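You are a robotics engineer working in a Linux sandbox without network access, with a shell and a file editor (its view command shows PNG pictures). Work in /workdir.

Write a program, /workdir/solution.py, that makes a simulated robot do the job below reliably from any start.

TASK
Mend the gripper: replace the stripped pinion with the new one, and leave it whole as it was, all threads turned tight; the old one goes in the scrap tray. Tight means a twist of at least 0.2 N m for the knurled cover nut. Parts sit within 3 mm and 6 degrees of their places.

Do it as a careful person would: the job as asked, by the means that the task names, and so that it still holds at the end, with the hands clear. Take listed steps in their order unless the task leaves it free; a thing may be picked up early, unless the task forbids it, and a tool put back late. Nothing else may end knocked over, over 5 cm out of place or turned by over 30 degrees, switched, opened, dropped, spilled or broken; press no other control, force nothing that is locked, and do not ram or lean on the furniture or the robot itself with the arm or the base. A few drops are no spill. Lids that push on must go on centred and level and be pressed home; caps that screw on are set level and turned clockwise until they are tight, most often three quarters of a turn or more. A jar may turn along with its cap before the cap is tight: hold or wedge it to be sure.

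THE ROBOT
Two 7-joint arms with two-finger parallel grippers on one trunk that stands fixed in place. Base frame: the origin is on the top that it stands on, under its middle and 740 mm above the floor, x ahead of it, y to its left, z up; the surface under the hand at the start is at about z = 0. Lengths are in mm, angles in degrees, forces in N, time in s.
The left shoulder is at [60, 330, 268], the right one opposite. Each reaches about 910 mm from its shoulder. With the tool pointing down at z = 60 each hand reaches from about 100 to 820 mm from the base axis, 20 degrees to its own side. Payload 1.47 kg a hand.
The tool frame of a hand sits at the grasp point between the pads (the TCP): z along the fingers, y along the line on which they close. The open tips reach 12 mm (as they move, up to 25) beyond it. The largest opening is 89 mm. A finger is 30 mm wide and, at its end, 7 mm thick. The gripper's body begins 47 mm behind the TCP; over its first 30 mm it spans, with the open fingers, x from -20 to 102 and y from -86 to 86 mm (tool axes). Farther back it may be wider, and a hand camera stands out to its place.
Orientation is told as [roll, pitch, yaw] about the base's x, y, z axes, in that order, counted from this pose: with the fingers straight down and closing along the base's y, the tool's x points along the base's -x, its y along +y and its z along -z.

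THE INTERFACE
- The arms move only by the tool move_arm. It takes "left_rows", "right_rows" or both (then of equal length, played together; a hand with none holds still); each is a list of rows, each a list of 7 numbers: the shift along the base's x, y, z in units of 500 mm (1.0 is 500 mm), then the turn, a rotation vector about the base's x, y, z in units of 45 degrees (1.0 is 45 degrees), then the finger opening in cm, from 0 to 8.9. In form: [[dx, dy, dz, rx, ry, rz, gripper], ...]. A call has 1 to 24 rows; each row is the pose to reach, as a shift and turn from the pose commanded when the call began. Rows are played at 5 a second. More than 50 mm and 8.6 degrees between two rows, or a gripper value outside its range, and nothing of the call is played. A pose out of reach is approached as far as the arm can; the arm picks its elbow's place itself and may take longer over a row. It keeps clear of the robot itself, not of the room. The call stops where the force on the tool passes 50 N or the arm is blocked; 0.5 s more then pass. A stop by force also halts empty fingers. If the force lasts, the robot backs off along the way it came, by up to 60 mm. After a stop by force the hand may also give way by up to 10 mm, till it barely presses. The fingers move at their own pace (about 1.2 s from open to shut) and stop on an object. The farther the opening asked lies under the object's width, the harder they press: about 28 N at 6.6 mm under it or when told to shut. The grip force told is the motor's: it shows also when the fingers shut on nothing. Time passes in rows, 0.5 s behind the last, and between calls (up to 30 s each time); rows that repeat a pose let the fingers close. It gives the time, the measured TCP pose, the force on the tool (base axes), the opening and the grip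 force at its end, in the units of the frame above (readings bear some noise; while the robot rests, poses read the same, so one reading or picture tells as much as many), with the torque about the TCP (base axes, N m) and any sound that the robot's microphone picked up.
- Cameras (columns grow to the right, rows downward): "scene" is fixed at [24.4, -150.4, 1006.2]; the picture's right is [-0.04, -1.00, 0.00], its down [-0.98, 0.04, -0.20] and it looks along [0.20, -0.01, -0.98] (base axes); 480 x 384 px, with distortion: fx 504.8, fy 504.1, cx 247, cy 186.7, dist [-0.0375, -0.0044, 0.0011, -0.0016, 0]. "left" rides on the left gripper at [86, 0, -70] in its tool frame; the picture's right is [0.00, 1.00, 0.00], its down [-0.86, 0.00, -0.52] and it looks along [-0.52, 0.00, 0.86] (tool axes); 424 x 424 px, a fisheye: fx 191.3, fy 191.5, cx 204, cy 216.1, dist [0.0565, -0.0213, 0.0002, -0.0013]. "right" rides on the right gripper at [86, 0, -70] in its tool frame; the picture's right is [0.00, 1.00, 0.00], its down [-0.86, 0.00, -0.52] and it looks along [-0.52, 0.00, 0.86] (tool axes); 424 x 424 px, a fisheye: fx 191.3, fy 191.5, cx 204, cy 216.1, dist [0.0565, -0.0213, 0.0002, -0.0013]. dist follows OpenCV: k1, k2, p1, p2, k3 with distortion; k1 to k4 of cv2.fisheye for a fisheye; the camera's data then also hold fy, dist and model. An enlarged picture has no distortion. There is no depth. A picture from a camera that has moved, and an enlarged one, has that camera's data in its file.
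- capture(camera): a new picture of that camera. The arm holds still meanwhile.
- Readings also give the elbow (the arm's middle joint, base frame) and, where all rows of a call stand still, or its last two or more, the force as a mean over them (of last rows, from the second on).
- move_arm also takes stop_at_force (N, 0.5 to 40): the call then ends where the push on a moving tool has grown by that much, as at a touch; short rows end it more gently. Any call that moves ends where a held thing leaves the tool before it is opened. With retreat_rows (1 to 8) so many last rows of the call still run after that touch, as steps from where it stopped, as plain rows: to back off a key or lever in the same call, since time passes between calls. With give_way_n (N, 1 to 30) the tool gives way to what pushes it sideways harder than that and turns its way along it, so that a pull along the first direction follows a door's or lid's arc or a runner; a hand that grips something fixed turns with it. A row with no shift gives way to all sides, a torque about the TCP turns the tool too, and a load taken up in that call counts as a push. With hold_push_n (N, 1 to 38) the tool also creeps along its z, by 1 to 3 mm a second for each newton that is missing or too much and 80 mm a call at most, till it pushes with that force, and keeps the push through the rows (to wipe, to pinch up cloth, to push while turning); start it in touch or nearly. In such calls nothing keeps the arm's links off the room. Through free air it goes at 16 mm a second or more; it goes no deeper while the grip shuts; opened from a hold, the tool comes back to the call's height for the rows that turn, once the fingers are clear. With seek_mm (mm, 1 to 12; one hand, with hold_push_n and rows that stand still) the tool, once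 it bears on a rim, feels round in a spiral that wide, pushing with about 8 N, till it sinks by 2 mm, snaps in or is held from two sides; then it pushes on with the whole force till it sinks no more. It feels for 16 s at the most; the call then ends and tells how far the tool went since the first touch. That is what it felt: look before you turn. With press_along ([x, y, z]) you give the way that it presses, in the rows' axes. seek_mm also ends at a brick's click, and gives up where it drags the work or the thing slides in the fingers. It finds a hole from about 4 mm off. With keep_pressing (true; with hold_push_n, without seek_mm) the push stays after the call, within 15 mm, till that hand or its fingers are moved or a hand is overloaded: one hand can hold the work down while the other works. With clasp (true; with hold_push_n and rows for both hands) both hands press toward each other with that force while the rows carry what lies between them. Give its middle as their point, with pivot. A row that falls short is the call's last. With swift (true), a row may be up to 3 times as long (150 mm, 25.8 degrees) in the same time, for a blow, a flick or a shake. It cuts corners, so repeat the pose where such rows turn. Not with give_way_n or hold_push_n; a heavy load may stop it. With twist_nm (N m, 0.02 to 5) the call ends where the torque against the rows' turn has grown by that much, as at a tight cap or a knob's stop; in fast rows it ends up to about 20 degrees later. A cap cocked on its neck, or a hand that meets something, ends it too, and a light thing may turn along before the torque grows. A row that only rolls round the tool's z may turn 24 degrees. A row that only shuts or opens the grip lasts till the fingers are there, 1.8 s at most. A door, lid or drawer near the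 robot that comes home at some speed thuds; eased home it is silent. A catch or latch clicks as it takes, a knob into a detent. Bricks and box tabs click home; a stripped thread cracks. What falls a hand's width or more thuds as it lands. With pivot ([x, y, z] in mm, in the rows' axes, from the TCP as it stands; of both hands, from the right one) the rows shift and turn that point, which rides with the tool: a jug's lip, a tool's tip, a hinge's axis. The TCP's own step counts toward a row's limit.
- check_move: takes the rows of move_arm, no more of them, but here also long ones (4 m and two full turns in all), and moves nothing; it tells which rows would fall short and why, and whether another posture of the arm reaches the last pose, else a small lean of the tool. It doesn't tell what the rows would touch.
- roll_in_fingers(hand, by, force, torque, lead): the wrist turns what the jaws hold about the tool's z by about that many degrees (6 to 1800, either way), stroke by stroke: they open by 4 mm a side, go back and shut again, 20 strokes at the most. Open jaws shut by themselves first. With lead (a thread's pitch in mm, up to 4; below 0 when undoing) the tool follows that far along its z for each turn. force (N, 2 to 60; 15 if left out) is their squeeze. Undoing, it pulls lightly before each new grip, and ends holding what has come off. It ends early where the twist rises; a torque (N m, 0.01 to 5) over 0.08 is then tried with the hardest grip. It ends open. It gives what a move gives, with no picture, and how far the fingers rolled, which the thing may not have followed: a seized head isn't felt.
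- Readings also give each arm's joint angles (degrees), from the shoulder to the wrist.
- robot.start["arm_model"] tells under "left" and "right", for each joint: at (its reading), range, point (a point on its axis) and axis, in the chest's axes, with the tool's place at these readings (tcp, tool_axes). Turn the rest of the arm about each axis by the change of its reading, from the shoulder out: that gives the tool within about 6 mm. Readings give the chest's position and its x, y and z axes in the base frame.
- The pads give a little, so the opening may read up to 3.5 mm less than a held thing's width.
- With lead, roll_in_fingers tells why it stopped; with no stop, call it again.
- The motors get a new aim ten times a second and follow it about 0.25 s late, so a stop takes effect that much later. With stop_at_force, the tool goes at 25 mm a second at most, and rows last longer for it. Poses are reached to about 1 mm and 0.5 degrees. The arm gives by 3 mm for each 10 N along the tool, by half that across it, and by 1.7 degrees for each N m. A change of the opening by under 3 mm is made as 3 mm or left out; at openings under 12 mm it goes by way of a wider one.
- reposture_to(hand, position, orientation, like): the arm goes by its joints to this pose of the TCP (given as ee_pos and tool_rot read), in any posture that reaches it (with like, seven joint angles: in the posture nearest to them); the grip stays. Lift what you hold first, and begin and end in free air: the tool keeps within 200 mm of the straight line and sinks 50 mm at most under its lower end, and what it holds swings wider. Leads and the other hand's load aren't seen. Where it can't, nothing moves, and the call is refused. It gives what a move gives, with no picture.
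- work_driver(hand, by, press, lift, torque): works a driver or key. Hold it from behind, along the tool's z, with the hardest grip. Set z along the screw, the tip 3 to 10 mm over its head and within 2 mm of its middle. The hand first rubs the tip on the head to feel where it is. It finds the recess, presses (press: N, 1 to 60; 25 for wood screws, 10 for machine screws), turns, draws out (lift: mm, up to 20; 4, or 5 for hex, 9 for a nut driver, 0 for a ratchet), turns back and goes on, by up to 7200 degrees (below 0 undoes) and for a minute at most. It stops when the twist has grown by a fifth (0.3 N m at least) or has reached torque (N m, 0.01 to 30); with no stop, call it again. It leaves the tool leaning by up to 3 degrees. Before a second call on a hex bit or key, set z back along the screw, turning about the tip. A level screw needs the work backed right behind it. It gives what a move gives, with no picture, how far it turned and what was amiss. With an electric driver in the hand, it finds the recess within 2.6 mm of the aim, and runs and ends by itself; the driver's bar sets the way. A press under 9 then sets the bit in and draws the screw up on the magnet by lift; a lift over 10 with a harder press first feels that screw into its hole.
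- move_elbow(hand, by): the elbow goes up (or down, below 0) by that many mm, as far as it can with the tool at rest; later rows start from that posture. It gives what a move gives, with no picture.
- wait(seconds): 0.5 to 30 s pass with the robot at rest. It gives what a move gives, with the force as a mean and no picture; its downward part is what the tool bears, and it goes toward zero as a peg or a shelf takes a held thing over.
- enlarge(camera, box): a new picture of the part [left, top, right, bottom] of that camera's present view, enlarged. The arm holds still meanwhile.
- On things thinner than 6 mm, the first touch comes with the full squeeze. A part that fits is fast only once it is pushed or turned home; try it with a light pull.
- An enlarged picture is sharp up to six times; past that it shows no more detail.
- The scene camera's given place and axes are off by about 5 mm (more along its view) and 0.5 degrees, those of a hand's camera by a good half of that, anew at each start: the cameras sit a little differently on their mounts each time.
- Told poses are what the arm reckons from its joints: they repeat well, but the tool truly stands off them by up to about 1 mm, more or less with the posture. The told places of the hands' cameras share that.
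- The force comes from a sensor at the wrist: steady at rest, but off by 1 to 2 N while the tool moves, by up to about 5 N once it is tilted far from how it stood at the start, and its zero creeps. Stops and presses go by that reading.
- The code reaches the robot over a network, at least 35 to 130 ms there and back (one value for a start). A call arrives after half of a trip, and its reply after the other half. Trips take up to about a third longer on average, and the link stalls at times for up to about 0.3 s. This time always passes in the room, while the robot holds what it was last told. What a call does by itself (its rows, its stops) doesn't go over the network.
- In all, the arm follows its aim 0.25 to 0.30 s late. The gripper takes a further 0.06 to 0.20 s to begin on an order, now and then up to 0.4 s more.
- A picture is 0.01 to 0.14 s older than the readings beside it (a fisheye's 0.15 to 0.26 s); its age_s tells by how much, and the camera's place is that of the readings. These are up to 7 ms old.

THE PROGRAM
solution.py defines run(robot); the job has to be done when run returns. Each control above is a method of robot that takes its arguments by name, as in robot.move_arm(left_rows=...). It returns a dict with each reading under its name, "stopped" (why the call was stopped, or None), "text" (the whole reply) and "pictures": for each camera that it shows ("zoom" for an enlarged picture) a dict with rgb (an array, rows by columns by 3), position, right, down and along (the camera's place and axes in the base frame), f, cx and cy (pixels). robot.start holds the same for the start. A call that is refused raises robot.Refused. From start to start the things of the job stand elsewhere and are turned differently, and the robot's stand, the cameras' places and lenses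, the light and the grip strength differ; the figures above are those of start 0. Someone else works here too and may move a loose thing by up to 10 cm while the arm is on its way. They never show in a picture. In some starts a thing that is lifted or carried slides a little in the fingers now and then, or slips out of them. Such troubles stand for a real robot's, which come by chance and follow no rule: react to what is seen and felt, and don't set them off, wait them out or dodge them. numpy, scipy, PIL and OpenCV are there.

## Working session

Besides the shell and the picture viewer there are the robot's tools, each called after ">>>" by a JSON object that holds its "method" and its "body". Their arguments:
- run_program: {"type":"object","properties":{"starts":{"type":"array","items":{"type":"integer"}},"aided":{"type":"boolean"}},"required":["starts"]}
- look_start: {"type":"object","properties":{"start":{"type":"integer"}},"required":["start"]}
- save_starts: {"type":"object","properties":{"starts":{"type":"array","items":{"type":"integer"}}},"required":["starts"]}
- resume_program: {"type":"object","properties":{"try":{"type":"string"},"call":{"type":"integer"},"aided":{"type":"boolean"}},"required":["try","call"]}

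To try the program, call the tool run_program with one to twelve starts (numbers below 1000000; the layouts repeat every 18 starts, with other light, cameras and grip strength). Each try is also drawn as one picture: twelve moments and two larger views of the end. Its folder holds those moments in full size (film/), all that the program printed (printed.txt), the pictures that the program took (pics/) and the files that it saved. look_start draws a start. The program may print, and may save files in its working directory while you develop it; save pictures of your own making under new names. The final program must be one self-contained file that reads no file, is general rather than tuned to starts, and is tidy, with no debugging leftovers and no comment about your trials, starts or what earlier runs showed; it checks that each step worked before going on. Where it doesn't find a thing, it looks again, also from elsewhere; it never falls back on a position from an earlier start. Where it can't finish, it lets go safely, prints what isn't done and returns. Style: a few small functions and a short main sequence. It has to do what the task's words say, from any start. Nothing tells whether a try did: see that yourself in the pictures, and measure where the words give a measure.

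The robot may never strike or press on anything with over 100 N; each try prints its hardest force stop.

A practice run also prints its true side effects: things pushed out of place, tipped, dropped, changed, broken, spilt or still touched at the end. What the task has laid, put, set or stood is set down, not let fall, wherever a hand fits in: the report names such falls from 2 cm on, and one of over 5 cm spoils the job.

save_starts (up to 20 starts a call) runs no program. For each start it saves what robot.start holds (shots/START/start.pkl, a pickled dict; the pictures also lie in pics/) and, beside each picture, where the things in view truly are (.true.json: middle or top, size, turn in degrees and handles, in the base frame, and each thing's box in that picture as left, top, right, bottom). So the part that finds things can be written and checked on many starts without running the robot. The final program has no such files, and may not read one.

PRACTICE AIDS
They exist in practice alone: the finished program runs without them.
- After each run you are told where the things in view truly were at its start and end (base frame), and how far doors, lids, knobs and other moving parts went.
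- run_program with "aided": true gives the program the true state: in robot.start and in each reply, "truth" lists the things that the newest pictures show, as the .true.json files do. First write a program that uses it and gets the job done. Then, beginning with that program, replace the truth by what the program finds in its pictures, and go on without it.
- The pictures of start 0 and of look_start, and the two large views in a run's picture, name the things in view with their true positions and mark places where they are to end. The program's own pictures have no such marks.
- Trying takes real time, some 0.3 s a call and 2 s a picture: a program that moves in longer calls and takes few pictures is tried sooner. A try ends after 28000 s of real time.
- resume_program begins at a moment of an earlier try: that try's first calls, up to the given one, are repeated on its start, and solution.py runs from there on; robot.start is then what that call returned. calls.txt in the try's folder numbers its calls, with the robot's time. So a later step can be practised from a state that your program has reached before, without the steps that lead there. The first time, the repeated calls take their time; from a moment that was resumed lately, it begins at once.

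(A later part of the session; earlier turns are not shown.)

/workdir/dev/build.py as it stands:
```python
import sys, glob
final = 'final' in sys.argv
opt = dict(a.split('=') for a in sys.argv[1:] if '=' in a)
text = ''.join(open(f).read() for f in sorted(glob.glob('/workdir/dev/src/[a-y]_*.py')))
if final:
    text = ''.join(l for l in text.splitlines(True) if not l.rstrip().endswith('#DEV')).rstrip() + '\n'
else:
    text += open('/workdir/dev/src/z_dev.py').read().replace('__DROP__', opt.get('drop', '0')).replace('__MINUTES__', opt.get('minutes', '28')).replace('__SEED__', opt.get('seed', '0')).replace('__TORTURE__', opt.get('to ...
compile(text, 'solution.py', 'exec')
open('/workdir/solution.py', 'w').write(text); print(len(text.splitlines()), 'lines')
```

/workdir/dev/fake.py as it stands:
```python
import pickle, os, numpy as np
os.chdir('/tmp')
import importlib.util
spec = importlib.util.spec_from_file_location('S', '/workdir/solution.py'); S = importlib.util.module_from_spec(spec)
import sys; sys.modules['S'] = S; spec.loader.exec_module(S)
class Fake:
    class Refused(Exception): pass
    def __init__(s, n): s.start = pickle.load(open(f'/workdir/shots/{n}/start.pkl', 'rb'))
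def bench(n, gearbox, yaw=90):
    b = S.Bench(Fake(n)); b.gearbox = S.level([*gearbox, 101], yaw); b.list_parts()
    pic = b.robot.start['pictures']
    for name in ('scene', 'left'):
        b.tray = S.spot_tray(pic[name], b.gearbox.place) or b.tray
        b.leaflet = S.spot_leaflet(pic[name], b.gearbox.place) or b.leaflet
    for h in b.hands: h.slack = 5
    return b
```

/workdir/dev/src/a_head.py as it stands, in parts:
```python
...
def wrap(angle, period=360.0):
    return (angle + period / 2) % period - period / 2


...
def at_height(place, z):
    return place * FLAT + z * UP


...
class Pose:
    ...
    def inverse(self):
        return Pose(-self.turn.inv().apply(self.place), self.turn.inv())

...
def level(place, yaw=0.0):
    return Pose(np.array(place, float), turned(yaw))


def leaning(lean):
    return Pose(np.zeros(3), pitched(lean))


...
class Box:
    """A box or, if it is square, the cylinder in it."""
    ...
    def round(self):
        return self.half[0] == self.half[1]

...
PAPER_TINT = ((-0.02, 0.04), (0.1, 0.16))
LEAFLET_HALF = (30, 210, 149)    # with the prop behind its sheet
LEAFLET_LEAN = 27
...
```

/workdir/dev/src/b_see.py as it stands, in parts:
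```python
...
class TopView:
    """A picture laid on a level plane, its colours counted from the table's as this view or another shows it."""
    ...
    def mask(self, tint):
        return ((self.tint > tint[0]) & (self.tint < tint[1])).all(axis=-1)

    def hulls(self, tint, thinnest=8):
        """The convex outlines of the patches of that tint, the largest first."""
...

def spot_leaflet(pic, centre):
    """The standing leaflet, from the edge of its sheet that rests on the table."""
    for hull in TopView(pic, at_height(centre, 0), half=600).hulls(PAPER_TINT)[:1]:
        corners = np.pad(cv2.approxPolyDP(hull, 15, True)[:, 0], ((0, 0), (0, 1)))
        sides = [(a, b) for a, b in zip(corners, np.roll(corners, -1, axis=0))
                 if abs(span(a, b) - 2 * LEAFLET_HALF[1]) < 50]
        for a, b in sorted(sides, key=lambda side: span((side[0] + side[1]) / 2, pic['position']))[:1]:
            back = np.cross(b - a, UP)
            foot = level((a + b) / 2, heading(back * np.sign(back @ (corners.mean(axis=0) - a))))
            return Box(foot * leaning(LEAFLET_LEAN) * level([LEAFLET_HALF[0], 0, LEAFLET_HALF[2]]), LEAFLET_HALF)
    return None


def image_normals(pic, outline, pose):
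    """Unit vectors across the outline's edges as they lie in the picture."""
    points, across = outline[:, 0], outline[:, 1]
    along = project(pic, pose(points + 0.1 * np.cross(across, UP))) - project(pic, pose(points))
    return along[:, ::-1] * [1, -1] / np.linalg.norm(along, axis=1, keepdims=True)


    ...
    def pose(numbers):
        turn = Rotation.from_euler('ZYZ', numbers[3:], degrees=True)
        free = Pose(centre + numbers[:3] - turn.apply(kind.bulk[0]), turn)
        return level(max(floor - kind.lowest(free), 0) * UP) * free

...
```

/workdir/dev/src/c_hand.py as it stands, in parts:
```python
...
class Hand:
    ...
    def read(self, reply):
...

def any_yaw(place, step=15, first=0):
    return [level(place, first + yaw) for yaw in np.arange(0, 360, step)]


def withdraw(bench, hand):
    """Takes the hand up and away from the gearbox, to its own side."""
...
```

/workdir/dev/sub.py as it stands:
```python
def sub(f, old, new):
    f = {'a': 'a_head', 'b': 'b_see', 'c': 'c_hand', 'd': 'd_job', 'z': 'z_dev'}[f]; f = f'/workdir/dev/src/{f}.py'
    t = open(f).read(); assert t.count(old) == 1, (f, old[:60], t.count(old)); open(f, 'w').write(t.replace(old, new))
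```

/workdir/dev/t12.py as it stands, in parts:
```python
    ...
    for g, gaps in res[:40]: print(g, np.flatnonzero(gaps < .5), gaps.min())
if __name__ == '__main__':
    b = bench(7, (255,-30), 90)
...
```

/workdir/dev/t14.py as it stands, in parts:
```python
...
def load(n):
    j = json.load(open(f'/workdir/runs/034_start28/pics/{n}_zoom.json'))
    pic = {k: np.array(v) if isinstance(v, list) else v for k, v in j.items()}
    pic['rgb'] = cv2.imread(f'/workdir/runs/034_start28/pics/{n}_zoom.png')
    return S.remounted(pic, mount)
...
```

>>> {"method": "run_program", "body": {"starts": [25,35], "aided": true}}

```text
start 25: the program ran to its end; ended at 754 s after 565 calls; force stops 2, the hardest at 56 N; side effects: gripper leaflet is still touched; picture: runs/035_start25/film.png
truly, at the start (base frame, mm): gripper jaw middle [248.0, -2.0, 105.0], turned -90.0 degrees; gripper jaw middle [262.0, -58.0, 105.0], turned 90.0 degrees; new pinion middle [348.0, -253.0, 13.0], turned 173.0 degrees; gear cover middle [255.0, -30.0, 91.0], turned -90.0 degrees; knurled cover nut middle [208.0, -30.0, 93.0], turned -90.0 degrees; knurled cover nut middle [302.0, -30.0, 93.0], turned -90.0 degrees; stripped pinion middle [255.0, -30.0, 83.0], turned -90.0 degrees; scrap top [299.0, 114.0, 4.0], turned -169.0 degrees; leaflet middle [519.0, 53.0, 133.0], turned -92.0 degrees; scrap tray middle [299.0, 114.0, 14.0], turned -169.0 degrees
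truly, at the end (base frame, mm): gripper jaw middle [248.0, -2.0, 105.0], turned -90.0 degrees; gripper jaw middle [262.0, -58.0, 105.0], turned 90.0 degrees; new pinion middle [348.0, -253.0, 13.0], turned 173.0 degrees; gear cover middle [379.0, 64.0, 10.0], turned 159.0 degrees; knurled cover nut middle [95.0, -131.0, 8.0], turned -177.0 degrees; knurled cover nut middle [430.0, 33.0, 13.0], turned 85.0 degrees; stripped pinion middle [255.0, -30.0, 83.0], turned -90.0 degrees; scrap top [265.0, 126.0, 4.0], turned -174.0 degrees; leaflet middle [564.0, 103.0, 140.0], turned -90.0 degrees; scrap tray middle [265.0, 126.0, 14.0], turned -174.0 degrees
failed nut the left arm was held up: stopped in row 2 (left hand): the force on the tool passed its limit at 56 N (the readings are from after the stop); the commanded pose is now the measured one
failed cover the left arm was held up: stopped in row 5 (left hand): the force on the tool passed its limit at 52 N (the readings are from after the stop); the commanded pose is now the measured one

start 35: the program crashed; ended at 2394 s after 1726 calls; force stops 0; side effects: none; picture: runs/035_start35/film.png
truly, at the start (base frame, mm): gripper jaw middle [248.0, -102.0, 105.0], turned -90.0 degrees; gripper jaw middle [262.0, -158.0, 105.0], turned 90.0 degrees; new pinion middle [116.0, -142.0, 13.0], turned -38.0 degrees; gear cover middle [255.0, -130.0, 91.0], turned -90.0 degrees; knurled cover nut middle [208.0, -130.0, 93.0], turned -90.0 degrees; knurled cover nut middle [302.0, -130.0, 93.0], turned -90.0 degrees; stripped pinion middle [255.0, -130.0, 83.0], turned -90.0 degrees; scrap top [355.0, -31.0, 4.0], turned 94.0 degrees; leaflet middle [530.0, -189.0, 133.0], turned -88.0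 degrees; scrap tray middle [355.0, -31.0, 14.0], turned 94.0 degrees
truly, at the end (base frame, mm): gripper jaw middle [248.0, -102.0, 105.0], turned -90.0 degrees; gripper jaw middle [262.0, -158.0, 105.0], turned 90.0 degrees; new pinion middle [116.0, -142.0, 13.0], turned -38.0 degrees; gear cover middle [356.0, -29.0, 26.0], turned -16.0 degrees; knurled cover nut middle [176.0, 50.0, 8.0], turned -17.0 degrees; stripped pinion middle [255.0, -130.0, 83.0], turned -90.0 degrees; scrap top [355.0, -28.0, 4.0], turned 95.0 degrees; scrap tray middle [355.0, -28.0, 14.0], turned 95.0 degrees; leaflet middle [530.0, -189.0, 133.0], turned -88.0 degrees
failed nut the nut could not be picked up
the cover slipped out of the fingers
Traceback (most recent call last):
  File "solution.py", line 1633, in run
    if torture(bench, bench.cover):
       ~~~~~~~^^^^^^^^^^^^^^^^^^^^
  File "solution.py", line 1619, in torture
    carry(bench, hand, part, set_aside if k == count - 1 else lambda b, h: see_hold(h) or set_aside(b, h) and False)
    ~~~~~^^^^^^^^^^^^^^^^^^^^^^^^^^^^^^^^^^^^^^^^^^^^^^^^^^^^^^^^^^^^^^^^^^^^^^^^^^^^^^^^^^^^^^^^^^^^^^^^^^^^^^^^^^^
  File "solution.py", line 1189, in carry
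    take(bench, hand, part)
    ~~~~^^^^^^^^^^^^^^^^^^^
  File "solution.py", line 1179, in take
    if pick_up(bench, hand, part):
       ~~~~~~~^^^^^^^^^^^^^^^^^^^
  File "solution.py", line 1164, in pick_up
    if not reach_for_fallen(bench, hand, part):
           ~~~~~~~~~~~~~~~~^^^^^^^^^^^^^^^^^^^
  File "solution.py", line 1141, in reach_for_fallen
    bench.bad_grips.append(travel(bench, hand, leaning_grips(bench, hand, part, anyhow), hover=50, but=part))
                           ~~~~~~^^^^^^^^^^^^^^^^^^^^^^^^^^^^^^^^^^^^^^^^^^^^^^^^^^^^^^^^^^^^^^^^^^^^^^^^^^^
  File "solution.py", line 890, in travel
    if IN_REACH in verdict and hand.pursue(list(route)) and hand.pursue([near]):
                               ~~~~~~~~~~~^^^^^^^^^^^^^
  File "solution.py", line 634, in pursue
    self.play(path[:24])
    ~~~~~~~~~^^^^^^^^^^^
  File "solution.py", line 1601, in torture_play
    return _play(self, path, **guards)
  File "solution.py", line 617, in play
    reply = self.read(self.robot.move_arm(**self.rows(path), **guards))
                      ~~~~~~~~~~~~~~~~~~~^^^^^^^^^^^^^^^^^^^^^^^^^^^^^
  File "solution.py", line 1511, in call
    dev_trace(); raise Watchdog()
                 ^^^^^^^^^^^^^^^^
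<run_path>.Watchdog
```

```bash
cd /workdir; for s in 25 35; do echo == $s; grep -E 'CAL|DEVDROP|RESULT|LYING|DENSEST|SLIPPED|NOTICED|Refused|passed its limit' runs/035_start$s/log.txt | cut -c1-230 | head -60; done
```

```text
== 25
CAL [ 0.25  2.75  3.21 -0.15 -0.21 -0.05] [254.9  -30.02 101.  ] 90.06 tray [293.95 114.53  14.  ] leaflet [ 666.47 -137.83  119.14]
NOTICED new pinion None [ 348.4  -256.52   26.  ]
DEVDROP nut [169.15 -72.86 126.25 115.82   0.  ]
SLIPPED nut [158.2 -82.5  92.3 114.   -0. ]
RESULT ok nut 42
DEVDROP nut [311.96  11.52 133.   178.49   0.  ]
SLIPPED nut [316.   47.2 104.2 182.1  -0. ]
DENSEST [301.   17.2  30. ] [0.45 0.7  0.77 0.76]
LYING lie020 nut centre [296.39  15.95  17.96] tilt 81.52 axis [0.99 0.   0.15] yaw -90.04 low 4.74 shares [0.   0.   0.92 0.88] TRUE [299.0, 15.0] top 23.0 yaw -178.0 tilt 0
DENSEST [302.5   17.81  35.  ] [0.2  0.4  0.75 0.75]
LYING lie023 nut centre [303.7   18.22  23.4 ] tilt 92.03 axis [-0.9  -0.44 -0.04] yaw -63.51 low 10.18 shares [0.33 0.   0.64 0.86] TRUE [299.0, 15.0] top 23.0 yaw -178.0 tilt 0
  [416 l n2 o0 ] t=558.0 [447.5, 62.2, 76.0] r=[-6.9, 59.4, 82.7] w=26.0 g=22.8 F=[-4.9, 2.8, 1.3] Tz=0.33 J=[113, -82, -111, 140, -51, 18, -60] j7=-60.2 E=[220, 580, 293] stopped in row 2 (left hand): the force on the tool passed
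<run_path>.Trouble: the left arm was held up: stopped in row 2 (left hand): the force on the tool passed its limit at 56 N (the readings are from after the stop); the commanded pose is now the measured one
RESULT failed nut the left arm was held up: stopped in row 2 (left hand): the force on the tool passed its limit at 56 N (the readings are from after the stop); the commanded pose is now the measured one
DEVDROP cover [296.84  32.58 184.68  99.84   0.  ]
SLIPPED cover [313.9  71.4 184.5 105.9  -0. ]
DENSEST [408.9  -8.6   5. ] [0.46 0.43 0.44 0.45]
LYING lie027 cover centre [406.59 -11.16  10.06] tilt 0.06 axis [ 0. -0.  1.] yaw -0.31 low -0.0 shares [0.93 0.96 0.95 0.94] TRUE [407.0, -11.0] top 20.0 yaw -1.0 tilt 0
  [561 l n5 o0 ] t=749.0 [537.3, 75.7, 187.1] r=[2.5, 21.5, 76.9] w=26.0 g=22.9 F=[-1.7, -0.1, 1.1] Tz=-0.11 J=[35, 16, -16, 106, 30, 63, -100] j7=-99.5 E=[175, 268, 536] stopped in row 5 (left hand): the force on the tool passed 
<run_path>.Trouble: the left arm was held up: stopped in row 5 (left hand): the force on the tool passed its limit at 52 N (the readings are from after the stop); the commanded pose is now the measured one
RESULT failed cover the left arm was held up: stopped in row 5 (left hand): the force on the tool passed its limit at 52 N (the readings are from after the stop); the commanded pose is now the measured one
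== 35
CAL [ 1.83 -0.42 -2.42 -0.05 -0.25 -0.24] [ 254.68 -130.24  101.  ] -89.84 tray [356.04 -32.    14.  ] leaflet [ 531.37 -178.54  119.14]
NOTICED new pinion None [ 114.18 -142.74   26.  ]
DEVDROP nut [344.75 -64.54  77.78 190.59   0.  ]
SLIPPED nut [364.4 -23.9  69.9 195.3   0. ]
DENSEST [339.4 -68.9  20. ] [0.71 0.77 0.78 0.72]
LYING lie010 nut centre [342.52 -66.98  18.42] tilt 135.95 axis [-0.67 -0.19 -0.72] yaw -39.97 low 4.0 shares [0.76 0.81 0.69 0.7 ] TRUE [341.0, -67.0] top 19.0 yaw -159.0 tilt 0
DENSEST [339.84 -67.82  20.  ] [0.72 0.71 0.67 0.7 ]
LYING lie013 nut centre [342.4  -66.78  18.38] tilt 136.22 axis [-0.66 -0.19 -0.72] yaw 65.78 low 4.0 shares [0.76 0.81 0.69 0.7 ] TRUE [341.0, -67.0] top 19.0 yaw -159.0 tilt 0
DENSEST [339.98 -67.82  20.  ] [0.73 0.72 0.69 0.69]
LYING lie016 nut centre [342.52 -66.77  18.53] tilt 134.22 axis [-0.66 -0.28 -0.7 ] yaw -11.69 low 4.0 shares [0.76 0.82 0.7  0.69] TRUE [341.0, -67.0] top 19.0 yaw -159.0 tilt 0
DENSEST [339.72 -67.68  20.  ] [0.73 0.71 0.66 0.7 ]
LYING lie019 nut centre [342.56 -67.27  17.63] tilt 95.94 axis [-0.99 -0.01 -0.1 ] yaw -88.84 low 4.0 shares [0.76 0.79 0.71 0.74] TRUE [341.0, -67.0] top 19.0 yaw -159.0 tilt 0
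DENSEST [340.09 -67.73  20.  ] [0.72 0.71 0.62 0.7 ]
LYING lie022 nut centre [342.69 -67.17  18.6 ] tilt 133.39 axis [-0.71 -0.16 -0.69] yaw 87.85 low 4.0 shares [0.78 0.82 0.69 0.7 ] TRUE [341.0, -67.0] top 19.0 yaw -159.0 tilt 0
DENSEST [340.22 -67.62  20.  ] [0.74 0.71 0.7  0.69]
LYING lie025 nut centre [342.48 -66.71  18.41] tilt 135.03 axis [-0.65 -0.28 -0.71] yaw 90.64 low 4.0 shares [0.75 0.82 0.7  0.69] TRUE [341.0, -67.0] top 19.0 yaw -159.0 tilt 0
DENSEST [340.02 -67.65  20.  ] [0.72 0.71 0.68 0.69]
LYING lie028 nut centre [342.62 -67.06  18.49] tilt 134.87 axis [-0.68 -0.21 -0.71] yaw -17.47 low 4.0 shares [0.76 0.82 0.69 0.7 ] TRUE [341.0, -67.0] top 19.0 yaw -159.0 tilt 0
DENSEST [339.95 -67.63  20.  ] [0.73 0.71 0.66 0.69]
LYING lie031 nut centre [342.49 -66.82  18.48] tilt 135.21 axis [-0.67 -0.21 -0.71] yaw 106.51 low 4.0 shares [0.76 0.81 0.7  0.7 ] TRUE [341.0, -67.0] top 19.0 yaw -159.0 tilt 0
DENSEST [340.18 -67.68  20.  ] [0.71 0.72 0.69 0.68]
LYING lie034 nut centre [342.49 -66.83  18.31] tilt 135.37 axis [-0.66 -0.25 -0.71] yaw 103.22 low 4.0 shares [0.75 0.81 0.7  0.7 ] TRUE [341.0, -67.0] top 19.0 yaw -159.0 tilt 0
DENSEST [340.05 -67.97  20.  ] [0.73 0.72 0.73 0.69]
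LYING lie037 nut centre [342.51 -66.86  18.46] tilt 135.37 axis [-0.68 -0.16 -0.71] yaw 40.36 low 4.0 shares [0.77 0.82 0.68 0.7 ] TRUE [341.0, -67.0] top 19.0 yaw -159.0 tilt 0
RESULT failed nut the nut could not be picked up
DEVDROP nut [195.56 -42.39 119.   158.8    0.  ]
SLIPPED nut [223.2  -8.9 127.  155.   -0. ]
DENSEST [223.2 -18.9   5. ] [0.76 0.63 0.51 0.73]
LYING lie044 nut centre [221.89 -19.27   8.62] tilt 174.95 axis [-0.03 -0.08 -1.  ] yaw 132.05 low 0.0 shares [0.83 0.86 0.81 0.85] TRUE [222.0, -20.0] top 15.0 yaw 114.0 tilt 180
DENSEST [174.74  44.57  15.  ] [0.61 0.58 0.63 0.64]
LYING lie047 nut centre [174.65  43.8   13.77] tilt 91.93 axis [-0.97 -0.25 -0.03] yaw 104.4 low 0.53 shares [0.78 0.87 0.93 0.84] TRUE [175.0, 44.0] top 28.0 yaw -77.0 tilt 90
DENSEST [174.61  49.64  10.  ] [0.76 0.77 0.7  0.68]
LYING lie050 nut centre [175.88  49.02  11.63] tilt 49.79 axis [-0.75 -0.15  0.65] yaw 110.4 low 0.19 shares [0.87 0.91 0.92 0.92] TRUE [176.0, 49.0] top 27.0 yaw -3.0 tilt 48
RESULT ok nut 412
DEVDROP cover [ 312.84 -101.03  164.28  113.75    0.  ]
SLIPPED cover [340.8 -82.7 139.7 122.6  -0. ]
DENSEST [350.8 -42.7  25. ] [0.44 0.44 0.45 0.45]
LYING lie062 cover centre [354.59 -33.91  26.5 ] tilt 11.69 axis [-0.01  0.2   0.98] yaw 162.06 low 4.0 shares [0.86 0.88 0.85 0.88] TRUE [355.0, -34.0] top 49.0 yaw -18.0 tilt 11
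SLIPPED cover [355.8 -26.6  63.6  75.6  59.8]
DENSEST [354.41 -36.34  20.  ] [0.44 0.44 0.45 0.46]
LYING lie065 cover centre [356.96 -33.13  17.07] tilt 164.7 axis [ 0.12 -0.23 -0.96] yaw 165.04 low 4.0 shares [0.78 0.82 0.86 0.89] TRUE [356.0, -29.0] top 48.0 yaw -16.0 tilt 11
DENSEST [353.18 -35.47  20.  ] [0.44 0.44 0.45 0.46]
LYING lie066 cover centre [357.52 -33.77  17.36] tilt 163.01 axis [ 0.15 -0.25 -0.96] yaw 165.29 low 4.0 shares [0.77 0.81 0.88 0.9 ] TRUE [356.0, -29.0] top 48.0 yaw -16.0 tilt 11
DENSEST [354.   -36.29  20.  ] [0.44 0.44 0.45 0.46]
LYING lie067 cover centre [357.27 -33.39  17.32] tilt 163.26 axis [ 0.15 -0.25 -0.96] yaw 165.85 low 4.0 shares [0.76 0.8  0.88 0.9 ] TRUE [356.0, -29.0] top 48.0 yaw -16.0 tilt 11
```

```bash
cd /workdir; ls runs/035_start25/wide* runs/034_start25/wide* | head -8; python3 - <<'E'
import glob, cv2, numpy as np, pickle
rows = []
for f in ['035_start35/lie010', '035_start35/lie065', '035_start25/lie020', '035_start25/lie023']:
    im = cv2.imread(f'runs/{f}.jpg'); im = cv2.resize(im, (int(im.shape[1]*300/im.shape[0]), 300)); rows.append(np.pad(im, ((0,0),(0,1200-im.shape[1]),(0,0))))
w = []
for d in ('035_start25', '034_start25'):
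    f = sorted(glob.glob(f'runs/{d}/wide*'))[0]; w.append(cv2.resize(pickle.load(open(f,'rb'))['left']['rgb'][:,:,::-1], (600,600)))
cv2.imwrite('/tmp/m.png', np.hstack([np.vstack(rows), np.vstack(w)]))
E
head -30 runs/035_start25/log.txt | cut -c1-200
```

```text
runs/034_start25/wide0010.pkl
runs/034_start25/wide0162.pkl
runs/034_start25/wide0196.pkl
runs/034_start25/wide0207.pkl
runs/034_start25/wide0247.pkl
runs/034_start25/wide0280.pkl
runs/034_start25/wide0291.pkl
runs/034_start25/wide0332.pkl
  [1 l n1 o89 ] t=0.8 [384.6, 71.8, 399.5] r=[0.0, 0.0, 0.0] w=88.7 g=0.1 F=[-0.2, 0.1, -0.3] Tz=0.01 J=[46, -11, -7, 100, -1, 91, -140] j7=-140.3 E=[62, 337, 566]
  [2 r n1 o89 ] t=1.6 [436.4, -256.6, 399.8] r=[0.0, -0.1, 0.1] w=88.7 g=0.1 F=[-0.1, 0.1, -0.1] Tz=0.0 J=[92, -39, -52, 104, -30, 101, -140] j7=-139.7 E=[106, -486, 517]
  [3 r n1 o0 ] t=7.1 [340.0, -429.8, 500.0] r=[-0.1, 0.1, 89.9] w=88.7 g=0.0 F=[0.0, 0.1, 0.1] Tz=0.0 J=[52, -38, -36, 93, -24, 118, 101] j7=101.3 E=[-6, -466, 525]
  [6 l n21 o89 ] t=12.0 [336.6, -30.4, 380.3] r=[0.0, 0.0, 0.1] w=88.7 g=0.0 F=[-0.1, -0.1, 0.1] Tz=0.01 J=[51, -4, 1, 96, 0, 88, -128] j7=-127.5 E=[80, 304, 564]
  [8 l n1 o89 ] t=12.8 [336.2, -30.5, 380.1] r=[0.0, 0.0, 0.0] w=88.7 g=0.1 F=[0.1, 0.2, 0.1] Tz=0.0 J=[51, -4, 1, 96, 0, 88, -128] j7=-127.5 E=[79, 304, 564]
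  [11 l n1 o60 ] t=15.5 [336.3, -30.5, 380.0] r=[0.0, 0.0, 0.0] w=60.0 g=0.0 F=[-0.2, 0.1, 0.0] Tz=0.0 J=[51, -4, 1, 96, 0, 88, -128] j7=-127.5 E=[79, 304, 564]
  [14 l n21 o60 ] t=20.6 [248.6, -30.1, 240.0] r=[0.1, 0.3, 7.5] w=60.0 g=0.0 F=[0.2, -0.1, -0.1] Tz=0.0 J=[54, -12, 8, 128, 2, 64, -112] j7=-111.9 E=[47, 336, 565]
  [16 l n1 o60 ] t=21.4 [248.6, -29.5, 239.7] r=[0.0, -0.4, 8.0] w=60.0 g=0.0 F=[-0.3, -0.8, -0.1] Tz=0.01 J=[54, -13, 8, 128, 2, 64, -111] j7=-110.9 E=[46, 337, 565]
  [21 l n21 o60 ] t=27.4 [250.0, -29.8, 200.1] r=[0.0, -0.5, 82.4] w=60.0 g=0.0 F=[0.1, -0.3, 0.2] Tz=0.0 J=[46, -10, 15, 132, 3, 58, -38] j7=-37.6 E=[49, 322, 565]
  [22 l n1 o0 ] t=28.4 [250.0, -29.6, 199.9] r=[-0.1, 0.1, 82.4] w=60.0 g=0.0 F=[-0.1, 0.0, 0.2] Tz=0.0 J=[59, -10, 3, 133, 0, 57, -36] j7=-35.9 E=[58, 329, 566]
  [24 l n1 o60 ] t=29.3 [249.6, -30.7, 200.4] r=[0.3, -0.1, 82.9] w=60.0 g=0.0 F=[0.1, 0.0, -0.1] Tz=0.0 J=[59, -10, 3, 132, 1, 58, -35] j7=-35.4 E=[59, 327, 566]
  [29 l n21 o60 ] t=35.3 [249.1, -29.2, 230.0] r=[0.2, -0.1, 157.4] w=60.0 g=0.1 F=[0.3, 0.1, 0.1] Tz=0.0 J=[51, -12, 10, 130, 3, 63, 37] j7=37.4 E=[45, 334, 565]
  [31 l n1 o60 ] t=36.2 [249.8, -30.1, 230.0] r=[0.2, -0.1, 157.8] w=60.0 g=0.0 F=[-0.1, -0.1, 0.2] Tz=0.0 J=[51, -12, 10, 129, 3, 63, 38] j7=37.8 E=[46, 333, 565]
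  [36 l n21 o60 ] t=42.2 [248.7, -30.1, 199.8] r=[-0.1, 0.0, -127.2] w=60.0 g=0.0 F=[0.0, -0.3, -0.1] Tz=0.0 J=[47, -10, 15, 133, 3, 58, 112] j7=112.5 E=[48, 323, 565]
  [38 l n1 o60 ] t=43.1 [248.5, -30.1, 199.8] r=[-0.2, 0.0, -127.4] w=60.0 g=0.0 F=[0.3, -0.1, -0.4] Tz=0.01 J=[47, -10, 15, 133, 3, 58, 112] j7=112.4 E=[48, 323, 565]
FIT fit001 closed gearbox guess [249.3 -29.9 101. ] 89.88 -> [250.35 -30.09 101.6 ] 90.1 score 0.71 TRUE [255.0, -30.0] top 101.0 yaw -90.0 tilt 0
FIT fit002 closed gearbox guess [249.3 -29.9 101. ] 89.88 -> [254.   -34.44 102.25] 90.02 score 0.7 TRUE [255.0, -30.0] top 101.0 yaw -90.0 tilt 0
FIT fit003 closed gearbox guess [249.3 -29.9 101. ] 89.88 -> [258.58 -32.18 101.7 ] 90.17 score 0.74 TRUE [255.0, -30.0] top 101.0 yaw -90.0 tilt 0
FIT fit004 closed gearbox guess [249.3 -29.9 101. ] 89.88 -> [258.22 -26.7  102.06] 89.9 score 0.67 TRUE [255.0, -30.0] top 101.0 yaw -90.0 tilt 0
CAL [ 0.25  2.75  3.21 -0.15 -0.21 -0.05] [254.9  -30.02 101.  ] 90.06 tray [293.95 114.53  14.  ] leaflet [ 666.47 -137.83  119.14]
NOTICED new pinion None [ 348.4  -256.52   26.  ]
  [41 l n1 o36 ] t=49.0 [249.8, -29.9, 199.7] r=[-0.1, 0.0, -127.4] w=36.0 g=0.1 F=[0.1, -0.2, 0.0] Tz=0.0 J=[47, -10, 15, 132, 3, 58, 112] j7=112.3 E=[48, 322, 565]
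  [44 l n22 o36 ] t=54.4 [207.6, -29.9, 200.2] r=[0.2, -0.1, -179.9] w=36.0 g=0.0 F=[0.2, -0.1, 0.5] Tz=0.0 J=[53, -14, 14, 136, 4, 58, 64] j7=64.4 E=[37, 340, 565]
  [46 l n1 o36 ] t=55.2 [207.4, -30.1, 200.2] r=[-0.2, 0.2, -179.9] w=36.0 g=0.0 F=[0.1, -0.2, 0.0] Tz=0.0 J=[53, -14, 14, 136, 4, 58, 65] j7=64.9 E=[37, 339, 565]
FIT fit005 nut guess [207.9  -30.07 101.  ] 90.06 -> [207.9  -30.03 101.  ] 90.02 score 0.73 TRUE [208.0, -30.0] top 101.0 yaw -90.0 tilt 0
FIT fit006 nut guess [207.9  -30.03 101.  ] 90.02 -> [205.92 -30.36 101.  ] 90.02 score 0.22 TRUE [208.0, -30.0] top 101.0 yaw -90.0 tilt 0
  [51 l n21 o36 ] t=61.7 [208.4, -29.7, 165.8] r=[0.1, -0.2, -179.9] w=36.0 g=0.0 F=[-0.3, 0.0, 0.1] Tz=0.01 J=[53, -11, 14, 139, 4, 52, 65] j7=64.7 E=[46, 327, 565]
  [53 l n1 o36 ] t=62.5 [207.7, -30.8, 165.8] r=[-0.2, 0.1, 179.7] w=36.0 g=0.0 F=[0.1, -0.3, -0.1] Tz=0.0 J=[53, -11, 15, 139, 3, 52, 65] j7=64.9 E=[46, 326, 565]
FIT fit007 nut guess [207.9  -30.03 101.  ] 90.02 -> [207.75 -30.12 101.  ] 95.43 score 0.61 TRUE [208.0, -30.0] top 101.0 yaw -90.0 tilt 0
FIT fit008 nut guess [207.75 -30.12 101.  ] 95.43 -> [207.76 -30.1  101.  ] 95.43 score 0.27 TRUE [208.0, -30.0] top 101.0 yaw -90.0 tilt 0
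```

View /tmp/m.png

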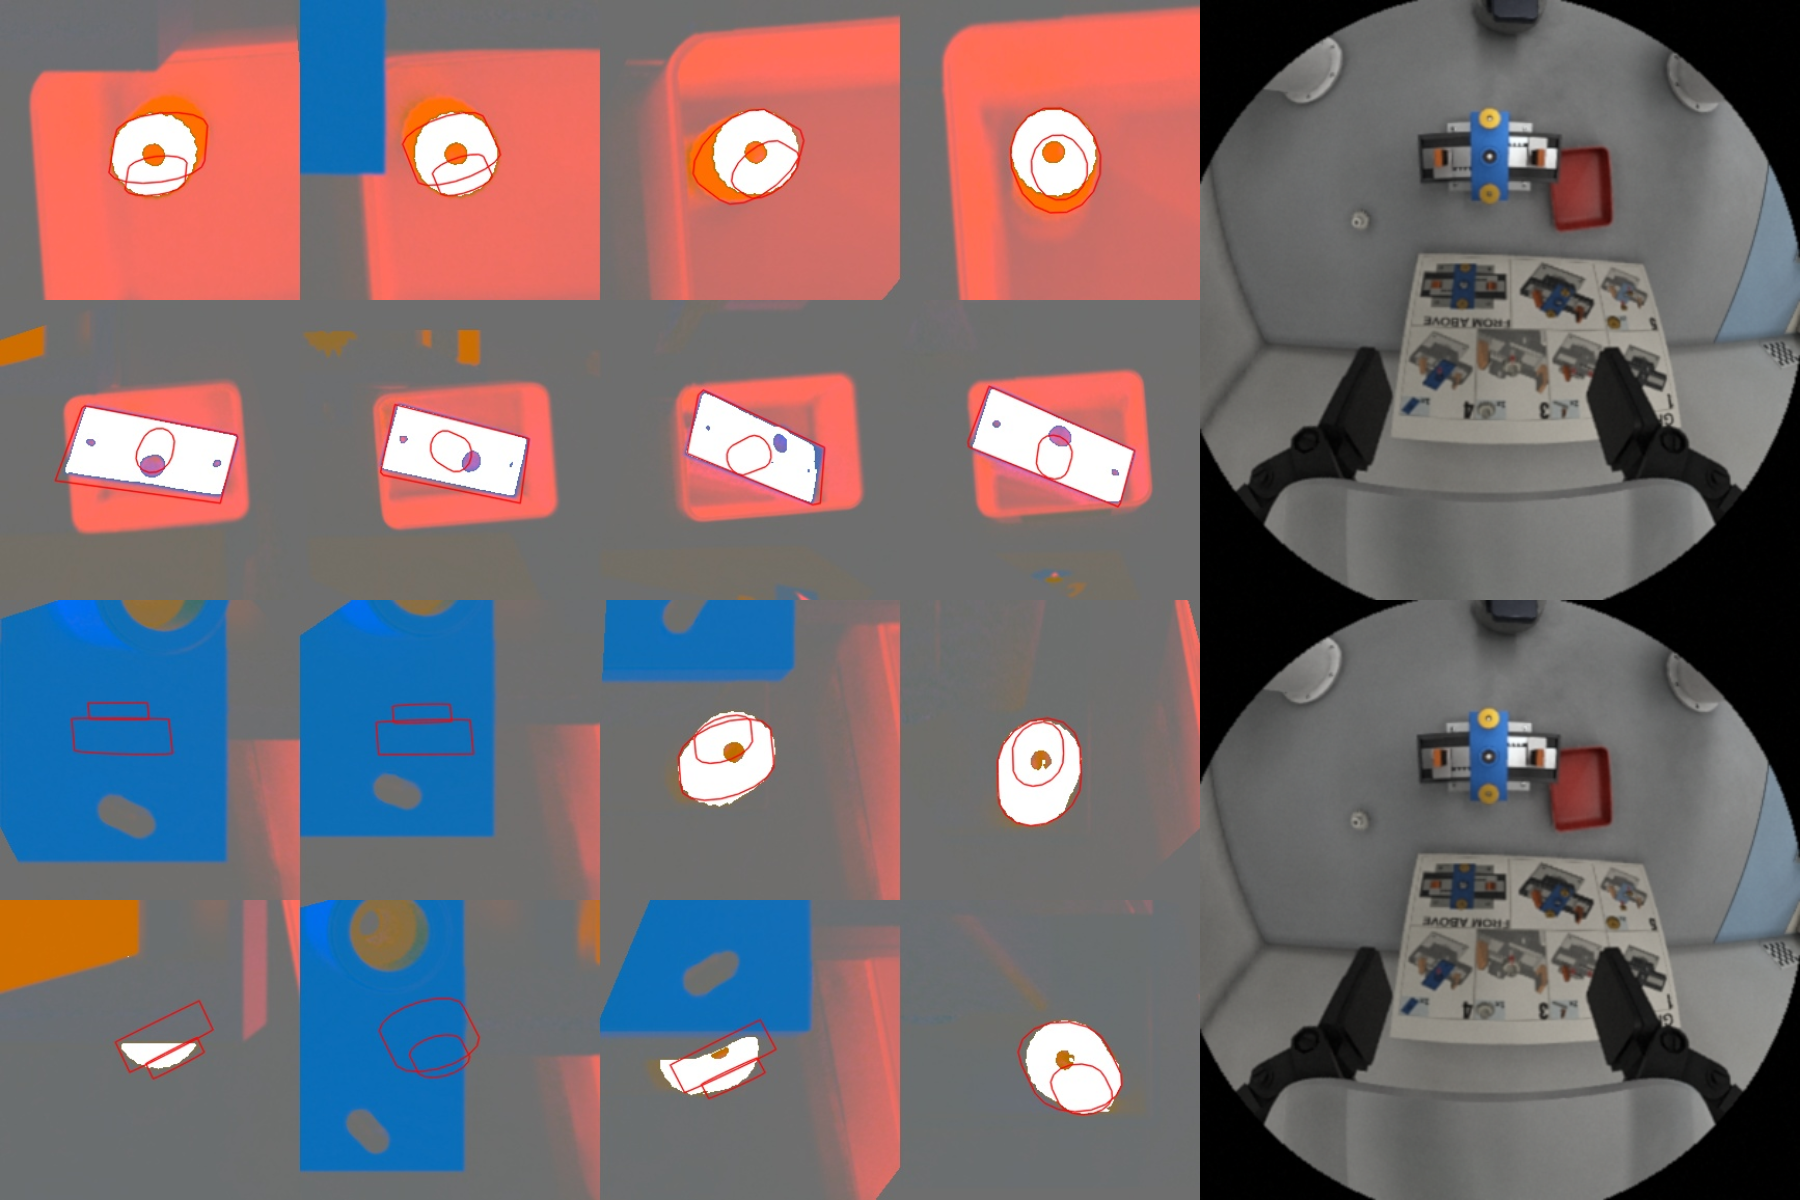

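```bash
cd /workdir/dev; cat > t15.py <<'E'
from fake import *
import glob, cv2, json
np.set_printoptions(precision=0, suppress=True, linewidth=200)
pic = pickle.load(open(sorted(glob.glob('/workdir/runs/035_start25/wide*'))[0],'rb'))['left']
v = S.TopView(pic, np.array([255.,-30,0]), half=600)
h = v.hulls(S.PAPER_TINT)[0]
print(cv2.approxPolyDP(h, 15, True)[:,0], h)
cv2.imwrite('/tmp/m.png', np.hstack([v.mask(S.PAPER_TINT).astype(np.uint8)*255, np.clip(128+600*np.nan_to_num(v.tint[...,1]),0,255).astype(np.uint8)]))
E
python3 t15.py; ls ../runs/*/wide* | awk -F/ '{print $3}' | uniq | wc -l; ls ../shots | wc -l
```

```text
[[ 851. -296.]
 [ 427. -162.]
 [ 413. -104.]
 [ 433.  272.]
 [ 855.  558.]] [[ 413. -104.]
 [ 415.  -38.]
 [ 417.   18.]
 [ 423.  170.]
 [ 425.  220.]
 [ 427.  260.]
 [ 433.  272.]
 [ 435.  274.]
 [ 475.  302.]
 [ 701.  458.]
 [ 845.  554.]
 [ 853.  558.]
 [ 855.  558.]
 [ 855. -296.]
 [ 851. -296.]
 [ 833. -294.]
 [ 757. -272.]
 [ 659. -240.]
 [ 427. -162.]
 [ 423. -160.]
 [ 417. -154.]
 [ 415. -150.]
 [ 413. -142.]]
49
18
```

View /tmp/m.png

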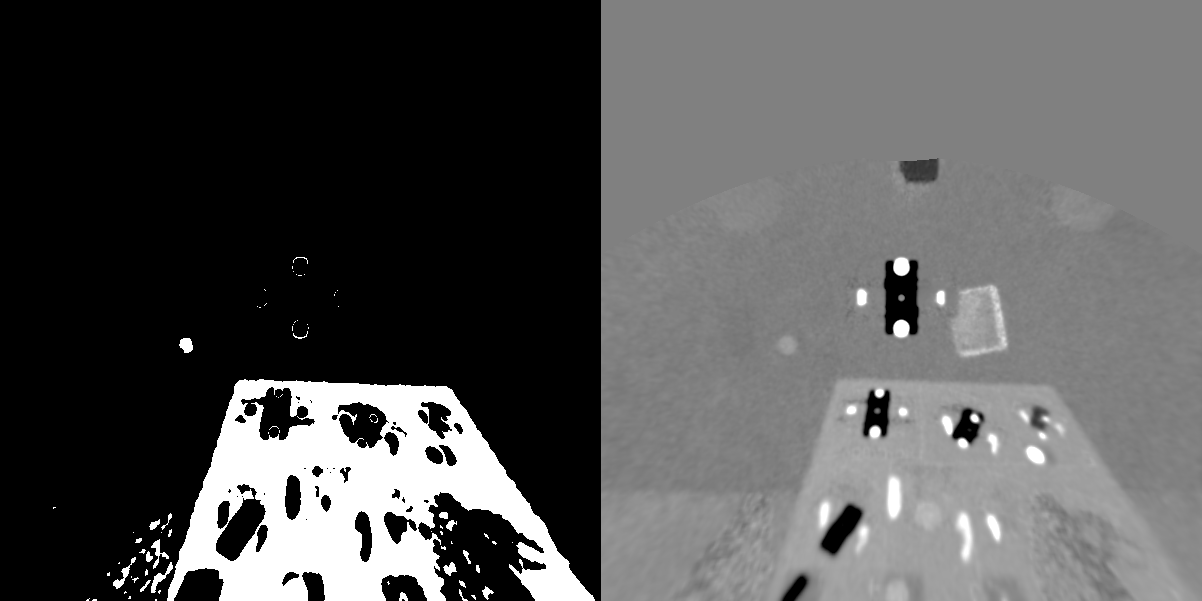

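```bash
cd /workdir/dev; cp -r src src_bak_035; cat > e10.py <<'E'
from sub import sub
import re
def cut(f, start, end, new):
    f = {'a': 'a_head', 'b': 'b_see', 'c': 'c_hand', 'd': 'd_job', 'z': 'z_dev'}[f]; f = f'/workdir/dev/src/{f}.py'
    t = open(f).read(); i = t.index(start); j = t.index(end, i); open(f, 'w').write(t[:i] + new + t[j:])
if __name__ == '__main__':
  cut('b', 'def spot_leaflet', 'def image_normals', '''def spot_leaflet(pic, centre):
    """The standing leaflet, from the straight edge of its sheet that rests on the table and faces the camera."""
    feet = []
    for hull in TopView(pic, at_height(centre, 0), half=600).hulls(PAPER_TINT)[:1]:
        for gaze in any_yaw(at_height(pic['position'], 0), 1):
            back, along, _ = gaze.inverse()(np.pad(hull, ((0, 0), (0, 1)))).T
            ends = along[back < back.min() + 12]
            if back.min() > 50 and abs(np.ptp(ends) - 2 * LEAFLET_HALF[1]) < 50:
                feet.append((back.min() + np.ptp(ends), gaze * level([back.min() + 3, (ends.min() + ends.max()) / 2, 0])))
    for _, foot in sorted(feet, key=lambda foot: -foot[0]):
        return Box(foot * leaning(LEAFLET_LEAN) * level([LEAFLET_HALF[0], 0, LEAFLET_HALF[2]]), LEAFLET_HALF)
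    return None


''')
  sub('c', '''def any_yaw(place, step=15, first=0):
    return [level(place, first + yaw) for yaw in np.arange(0, 360, step)]


''', '')
  sub('a', '''def leaning(lean):''', '''def any_yaw(place, step=15, first=0):
    return [level(place, first + yaw) for yaw in np.arange(0, 360, step)]


def leaning(lean):''')
E
python3 e10.py; python3 build.py; cat > t16.py <<'E'
from fake import *
import glob, cv2, json, re
np.set_printoptions(precision=0, suppress=True, linewidth=200)
def truth(n):
    out = {}
    for f in glob.glob(f'/workdir/shots/{n%18}/pics/*.true.json'):
        t = json.load(open(f)); t = t['things'] if isinstance(t, dict) else t
        for x in t:
            if 'centre' in x: out[x['name']] = x
    return out
rng = np.random.default_rng(0)
for d in sorted(glob.glob('/workdir/runs/*_start*')):
    fs = sorted(glob.glob(d + '/wide*'))
    if not fs: continue
    n = int(d.split('start')[-1]); T = truth(n)
    pics = pickle.load(open(fs[0],'rb')); pic = list(pics.values())[0]
    L = [v for k, v in T.items() if 'leaflet' in k][0]; g = [v for k, v in T.items() if 'gear cover' in k][0]
    out = []
    for k in range(3):
        b = S.spot_leaflet(pic, np.array([*g['centre'][:2], 0]) + rng.uniform(-6, 6, 3))
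        out.append(None if b is None else (*(b.pose.place[:2] - L['centre'][:2]).round().astype(int).tolist(), round(S.wrap(b.pose.yaw - L['yaw'] - 90))))
    print(d.split('/')[-1], out)
E
python3 t16.py
```

```text
1635 linesTraceback (most recent call last):
  File "/workdir/dev/t16.py", line 20, in <module>
    b = S.spot_leaflet(pic, np.array([*g['centre'][:2], 0]) + rng.uniform(-6, 6, 3))
  File "/workdir/solution.py", line 372, in spot_leaflet
    for hull in TopView(pic, at_height(centre, 0), half=600).hulls(PAPER_TINT)[:1]:
                ~~~~~~~^^^^^^^^^^^^^^^^^^^^^^^^^^^^^^^^^^^^^
  File "/workdir/solution.py", line 307, in __init__
    self.points, self.cell, self.eye = grid(centre, half, cell), cell, pic['position']
                                                                       ~~~^^^^^^^^^^^^
IndexError: only integers, slices (`:`), ellipsis (`...`), numpy.newaxis (`None`) and integer or boolean arrays are valid indices
```

```bash
cd /workdir/dev; sed -i "s/pic = list(pics.values())\[0\]/pic = pics if 'rgb' in pics else list(pics.values())[0]/" t16.py; python3 t16.py
```

```text
010_start0 [(-6, -1, 0), (-5, 0, 0), (-9, 0, 1)]
010_start1 [(1, -2, -1), (1, 0, -1), (1, -3, -1)]
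010_start10 [(6, -1, 0), (6, -1, -1), (7, 0, -1)]
010_start13 [(-3, -2, -1), (-2, -5, 0), (-3, -3, -1)]
010_start16 [(4, 0, 0), (3, -4, 1), (4, -2, 0)]
010_start17 [(1, -3, -1), (2, 2, -1), (2, -2, -1)]
010_start3 [(1, -4, 0), (1, -5, 0), (1, -4, 0)]
010_start4 [(-2, -4, 0), (-2, 1, 0), (-3, -2, 1)]
010_start6 [(-1, -7, -1), (-1, -6, -1), (-1, -7, -1)]
010_start8 [(1, -3, 0), (1, -1, 0), (0, -2, 0)]
010_start9 [(5, -4, -1), (4, -5, -1), (4, -5, -1)]
016_start0 [(-9, 3, -1), (-6, -1, 0), (-8, 1, 1)]
016_start10 [(6, -2, 0), (6, -2, 0), (5, -1, 0)]
016_start2 [(-4, -4, 0), (-4, -3, 0), (-4, -5, 0)]
016_start4 [(-2, 1, 1), (-2, 1, 0), (-2, 0, 0)]
024_start0 [(-7, 0, 0), (-6, 0, 0), (-6, 0, 0)]
024_start13 [(-3, -4, -1), (-2, -4, -1), (-1, -6, 0)]
024_start2 [(-3, -2, 0), (-3, -3, 0), (-4, -2, 0)]
024_start4 [(-2, 1, 0), (-5, 0, -1), (-3, 2, 1)]
025_start0 [(-6, -1, 0), (-7, 0, 0), (-6, -1, 0)]
025_start1 [(0, -2, -1), (0, -2, -1), (1, -2, -1)]
025_start3 [(2, -4, 0), (2, -3, 0), (2, -5, 0)]
025_start5 [(1, 3, 0), (0, 2, 0), (1, 3, 0)]
025_start6 [(-1, -8, -1), (-2, -8, -1), (-1, -7, 0)]
025_start7 [(1, -9, 0), (-1, -8, 1), (-1, -8, 1)]
025_start8 [(0, -3, -1), (0, -3, -1), (-1, -3, -1)]
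025_start9 [(4, -6, -1), (4, -5, -1), (5, -6, -1)]
027_start0 [(-6, 0, 0), (-6, 0, 0), (-8, 0, 0)]
027_start1 [(0, -2, -1), (1, -1, -1), (0, -2, -1)]
027_start10 [(3, 2, -1), (6, -2, 0), (6, -1, 0)]
027_start11 [(-2, -4, 0), (-2, -4, 0), (-3, -4, 0)]
027_start12 [(3, 5, 0), (2, -2, 1), (3, 1, 0)]
027_start14 [(0, -6, 0), (0, -8, 0), (0, -6, 0)]
027_start15 [(1, -4, 0), (0, -4, 0), (0, -4, 0)]
027_start16 [(5, -3, 0), (5, -3, 0), (3, -5, 0)]
027_start17 [(2, -1, -1), (1, -1, -1), (1, -3, -1)]
027_start7 [(1, -5, 0), (1, -6, 0), (1, -5, 0)]
027_start8 [(-1, -3, -1), (0, -2, -1), (0, -3, -1)]
027_start9 [(4, -4, 0), (4, -7, -1), (4, -3, 0)]
030_start14 [(0, -6, 0), (-1, -7, 0), (1, -5, 0)]
030_start2 [(-3, -3, 0), (-4, -2, 1), (-3, -2, 0)]
032_start23 [(4, -5, 0), (3, -5, 0), (3, -5, 0)]
032_start32 [(0, -7, 0), (0, -7, 0), (0, -6, 0)]
033_start25 [(-4, -1, 0), (-3, 2, 0), (-3, 4, 0)]
033_start28 [(3, -8, 0), (2, -7, 0), (2, -6, -1)]
034_start25 [(-4, 3, 0), (-4, 3, 0), (-3, 2, 0)]
034_start28 [(1, -7, 0), (3, -6, -1), (3, -6, -1)]
035_start25 [(-3, 2, 0), (-3, 2, 0), (-3, 3, 0)]
035_start35 [(0, -5, 0), (0, -3, 0), (0, -4, 0)]
```

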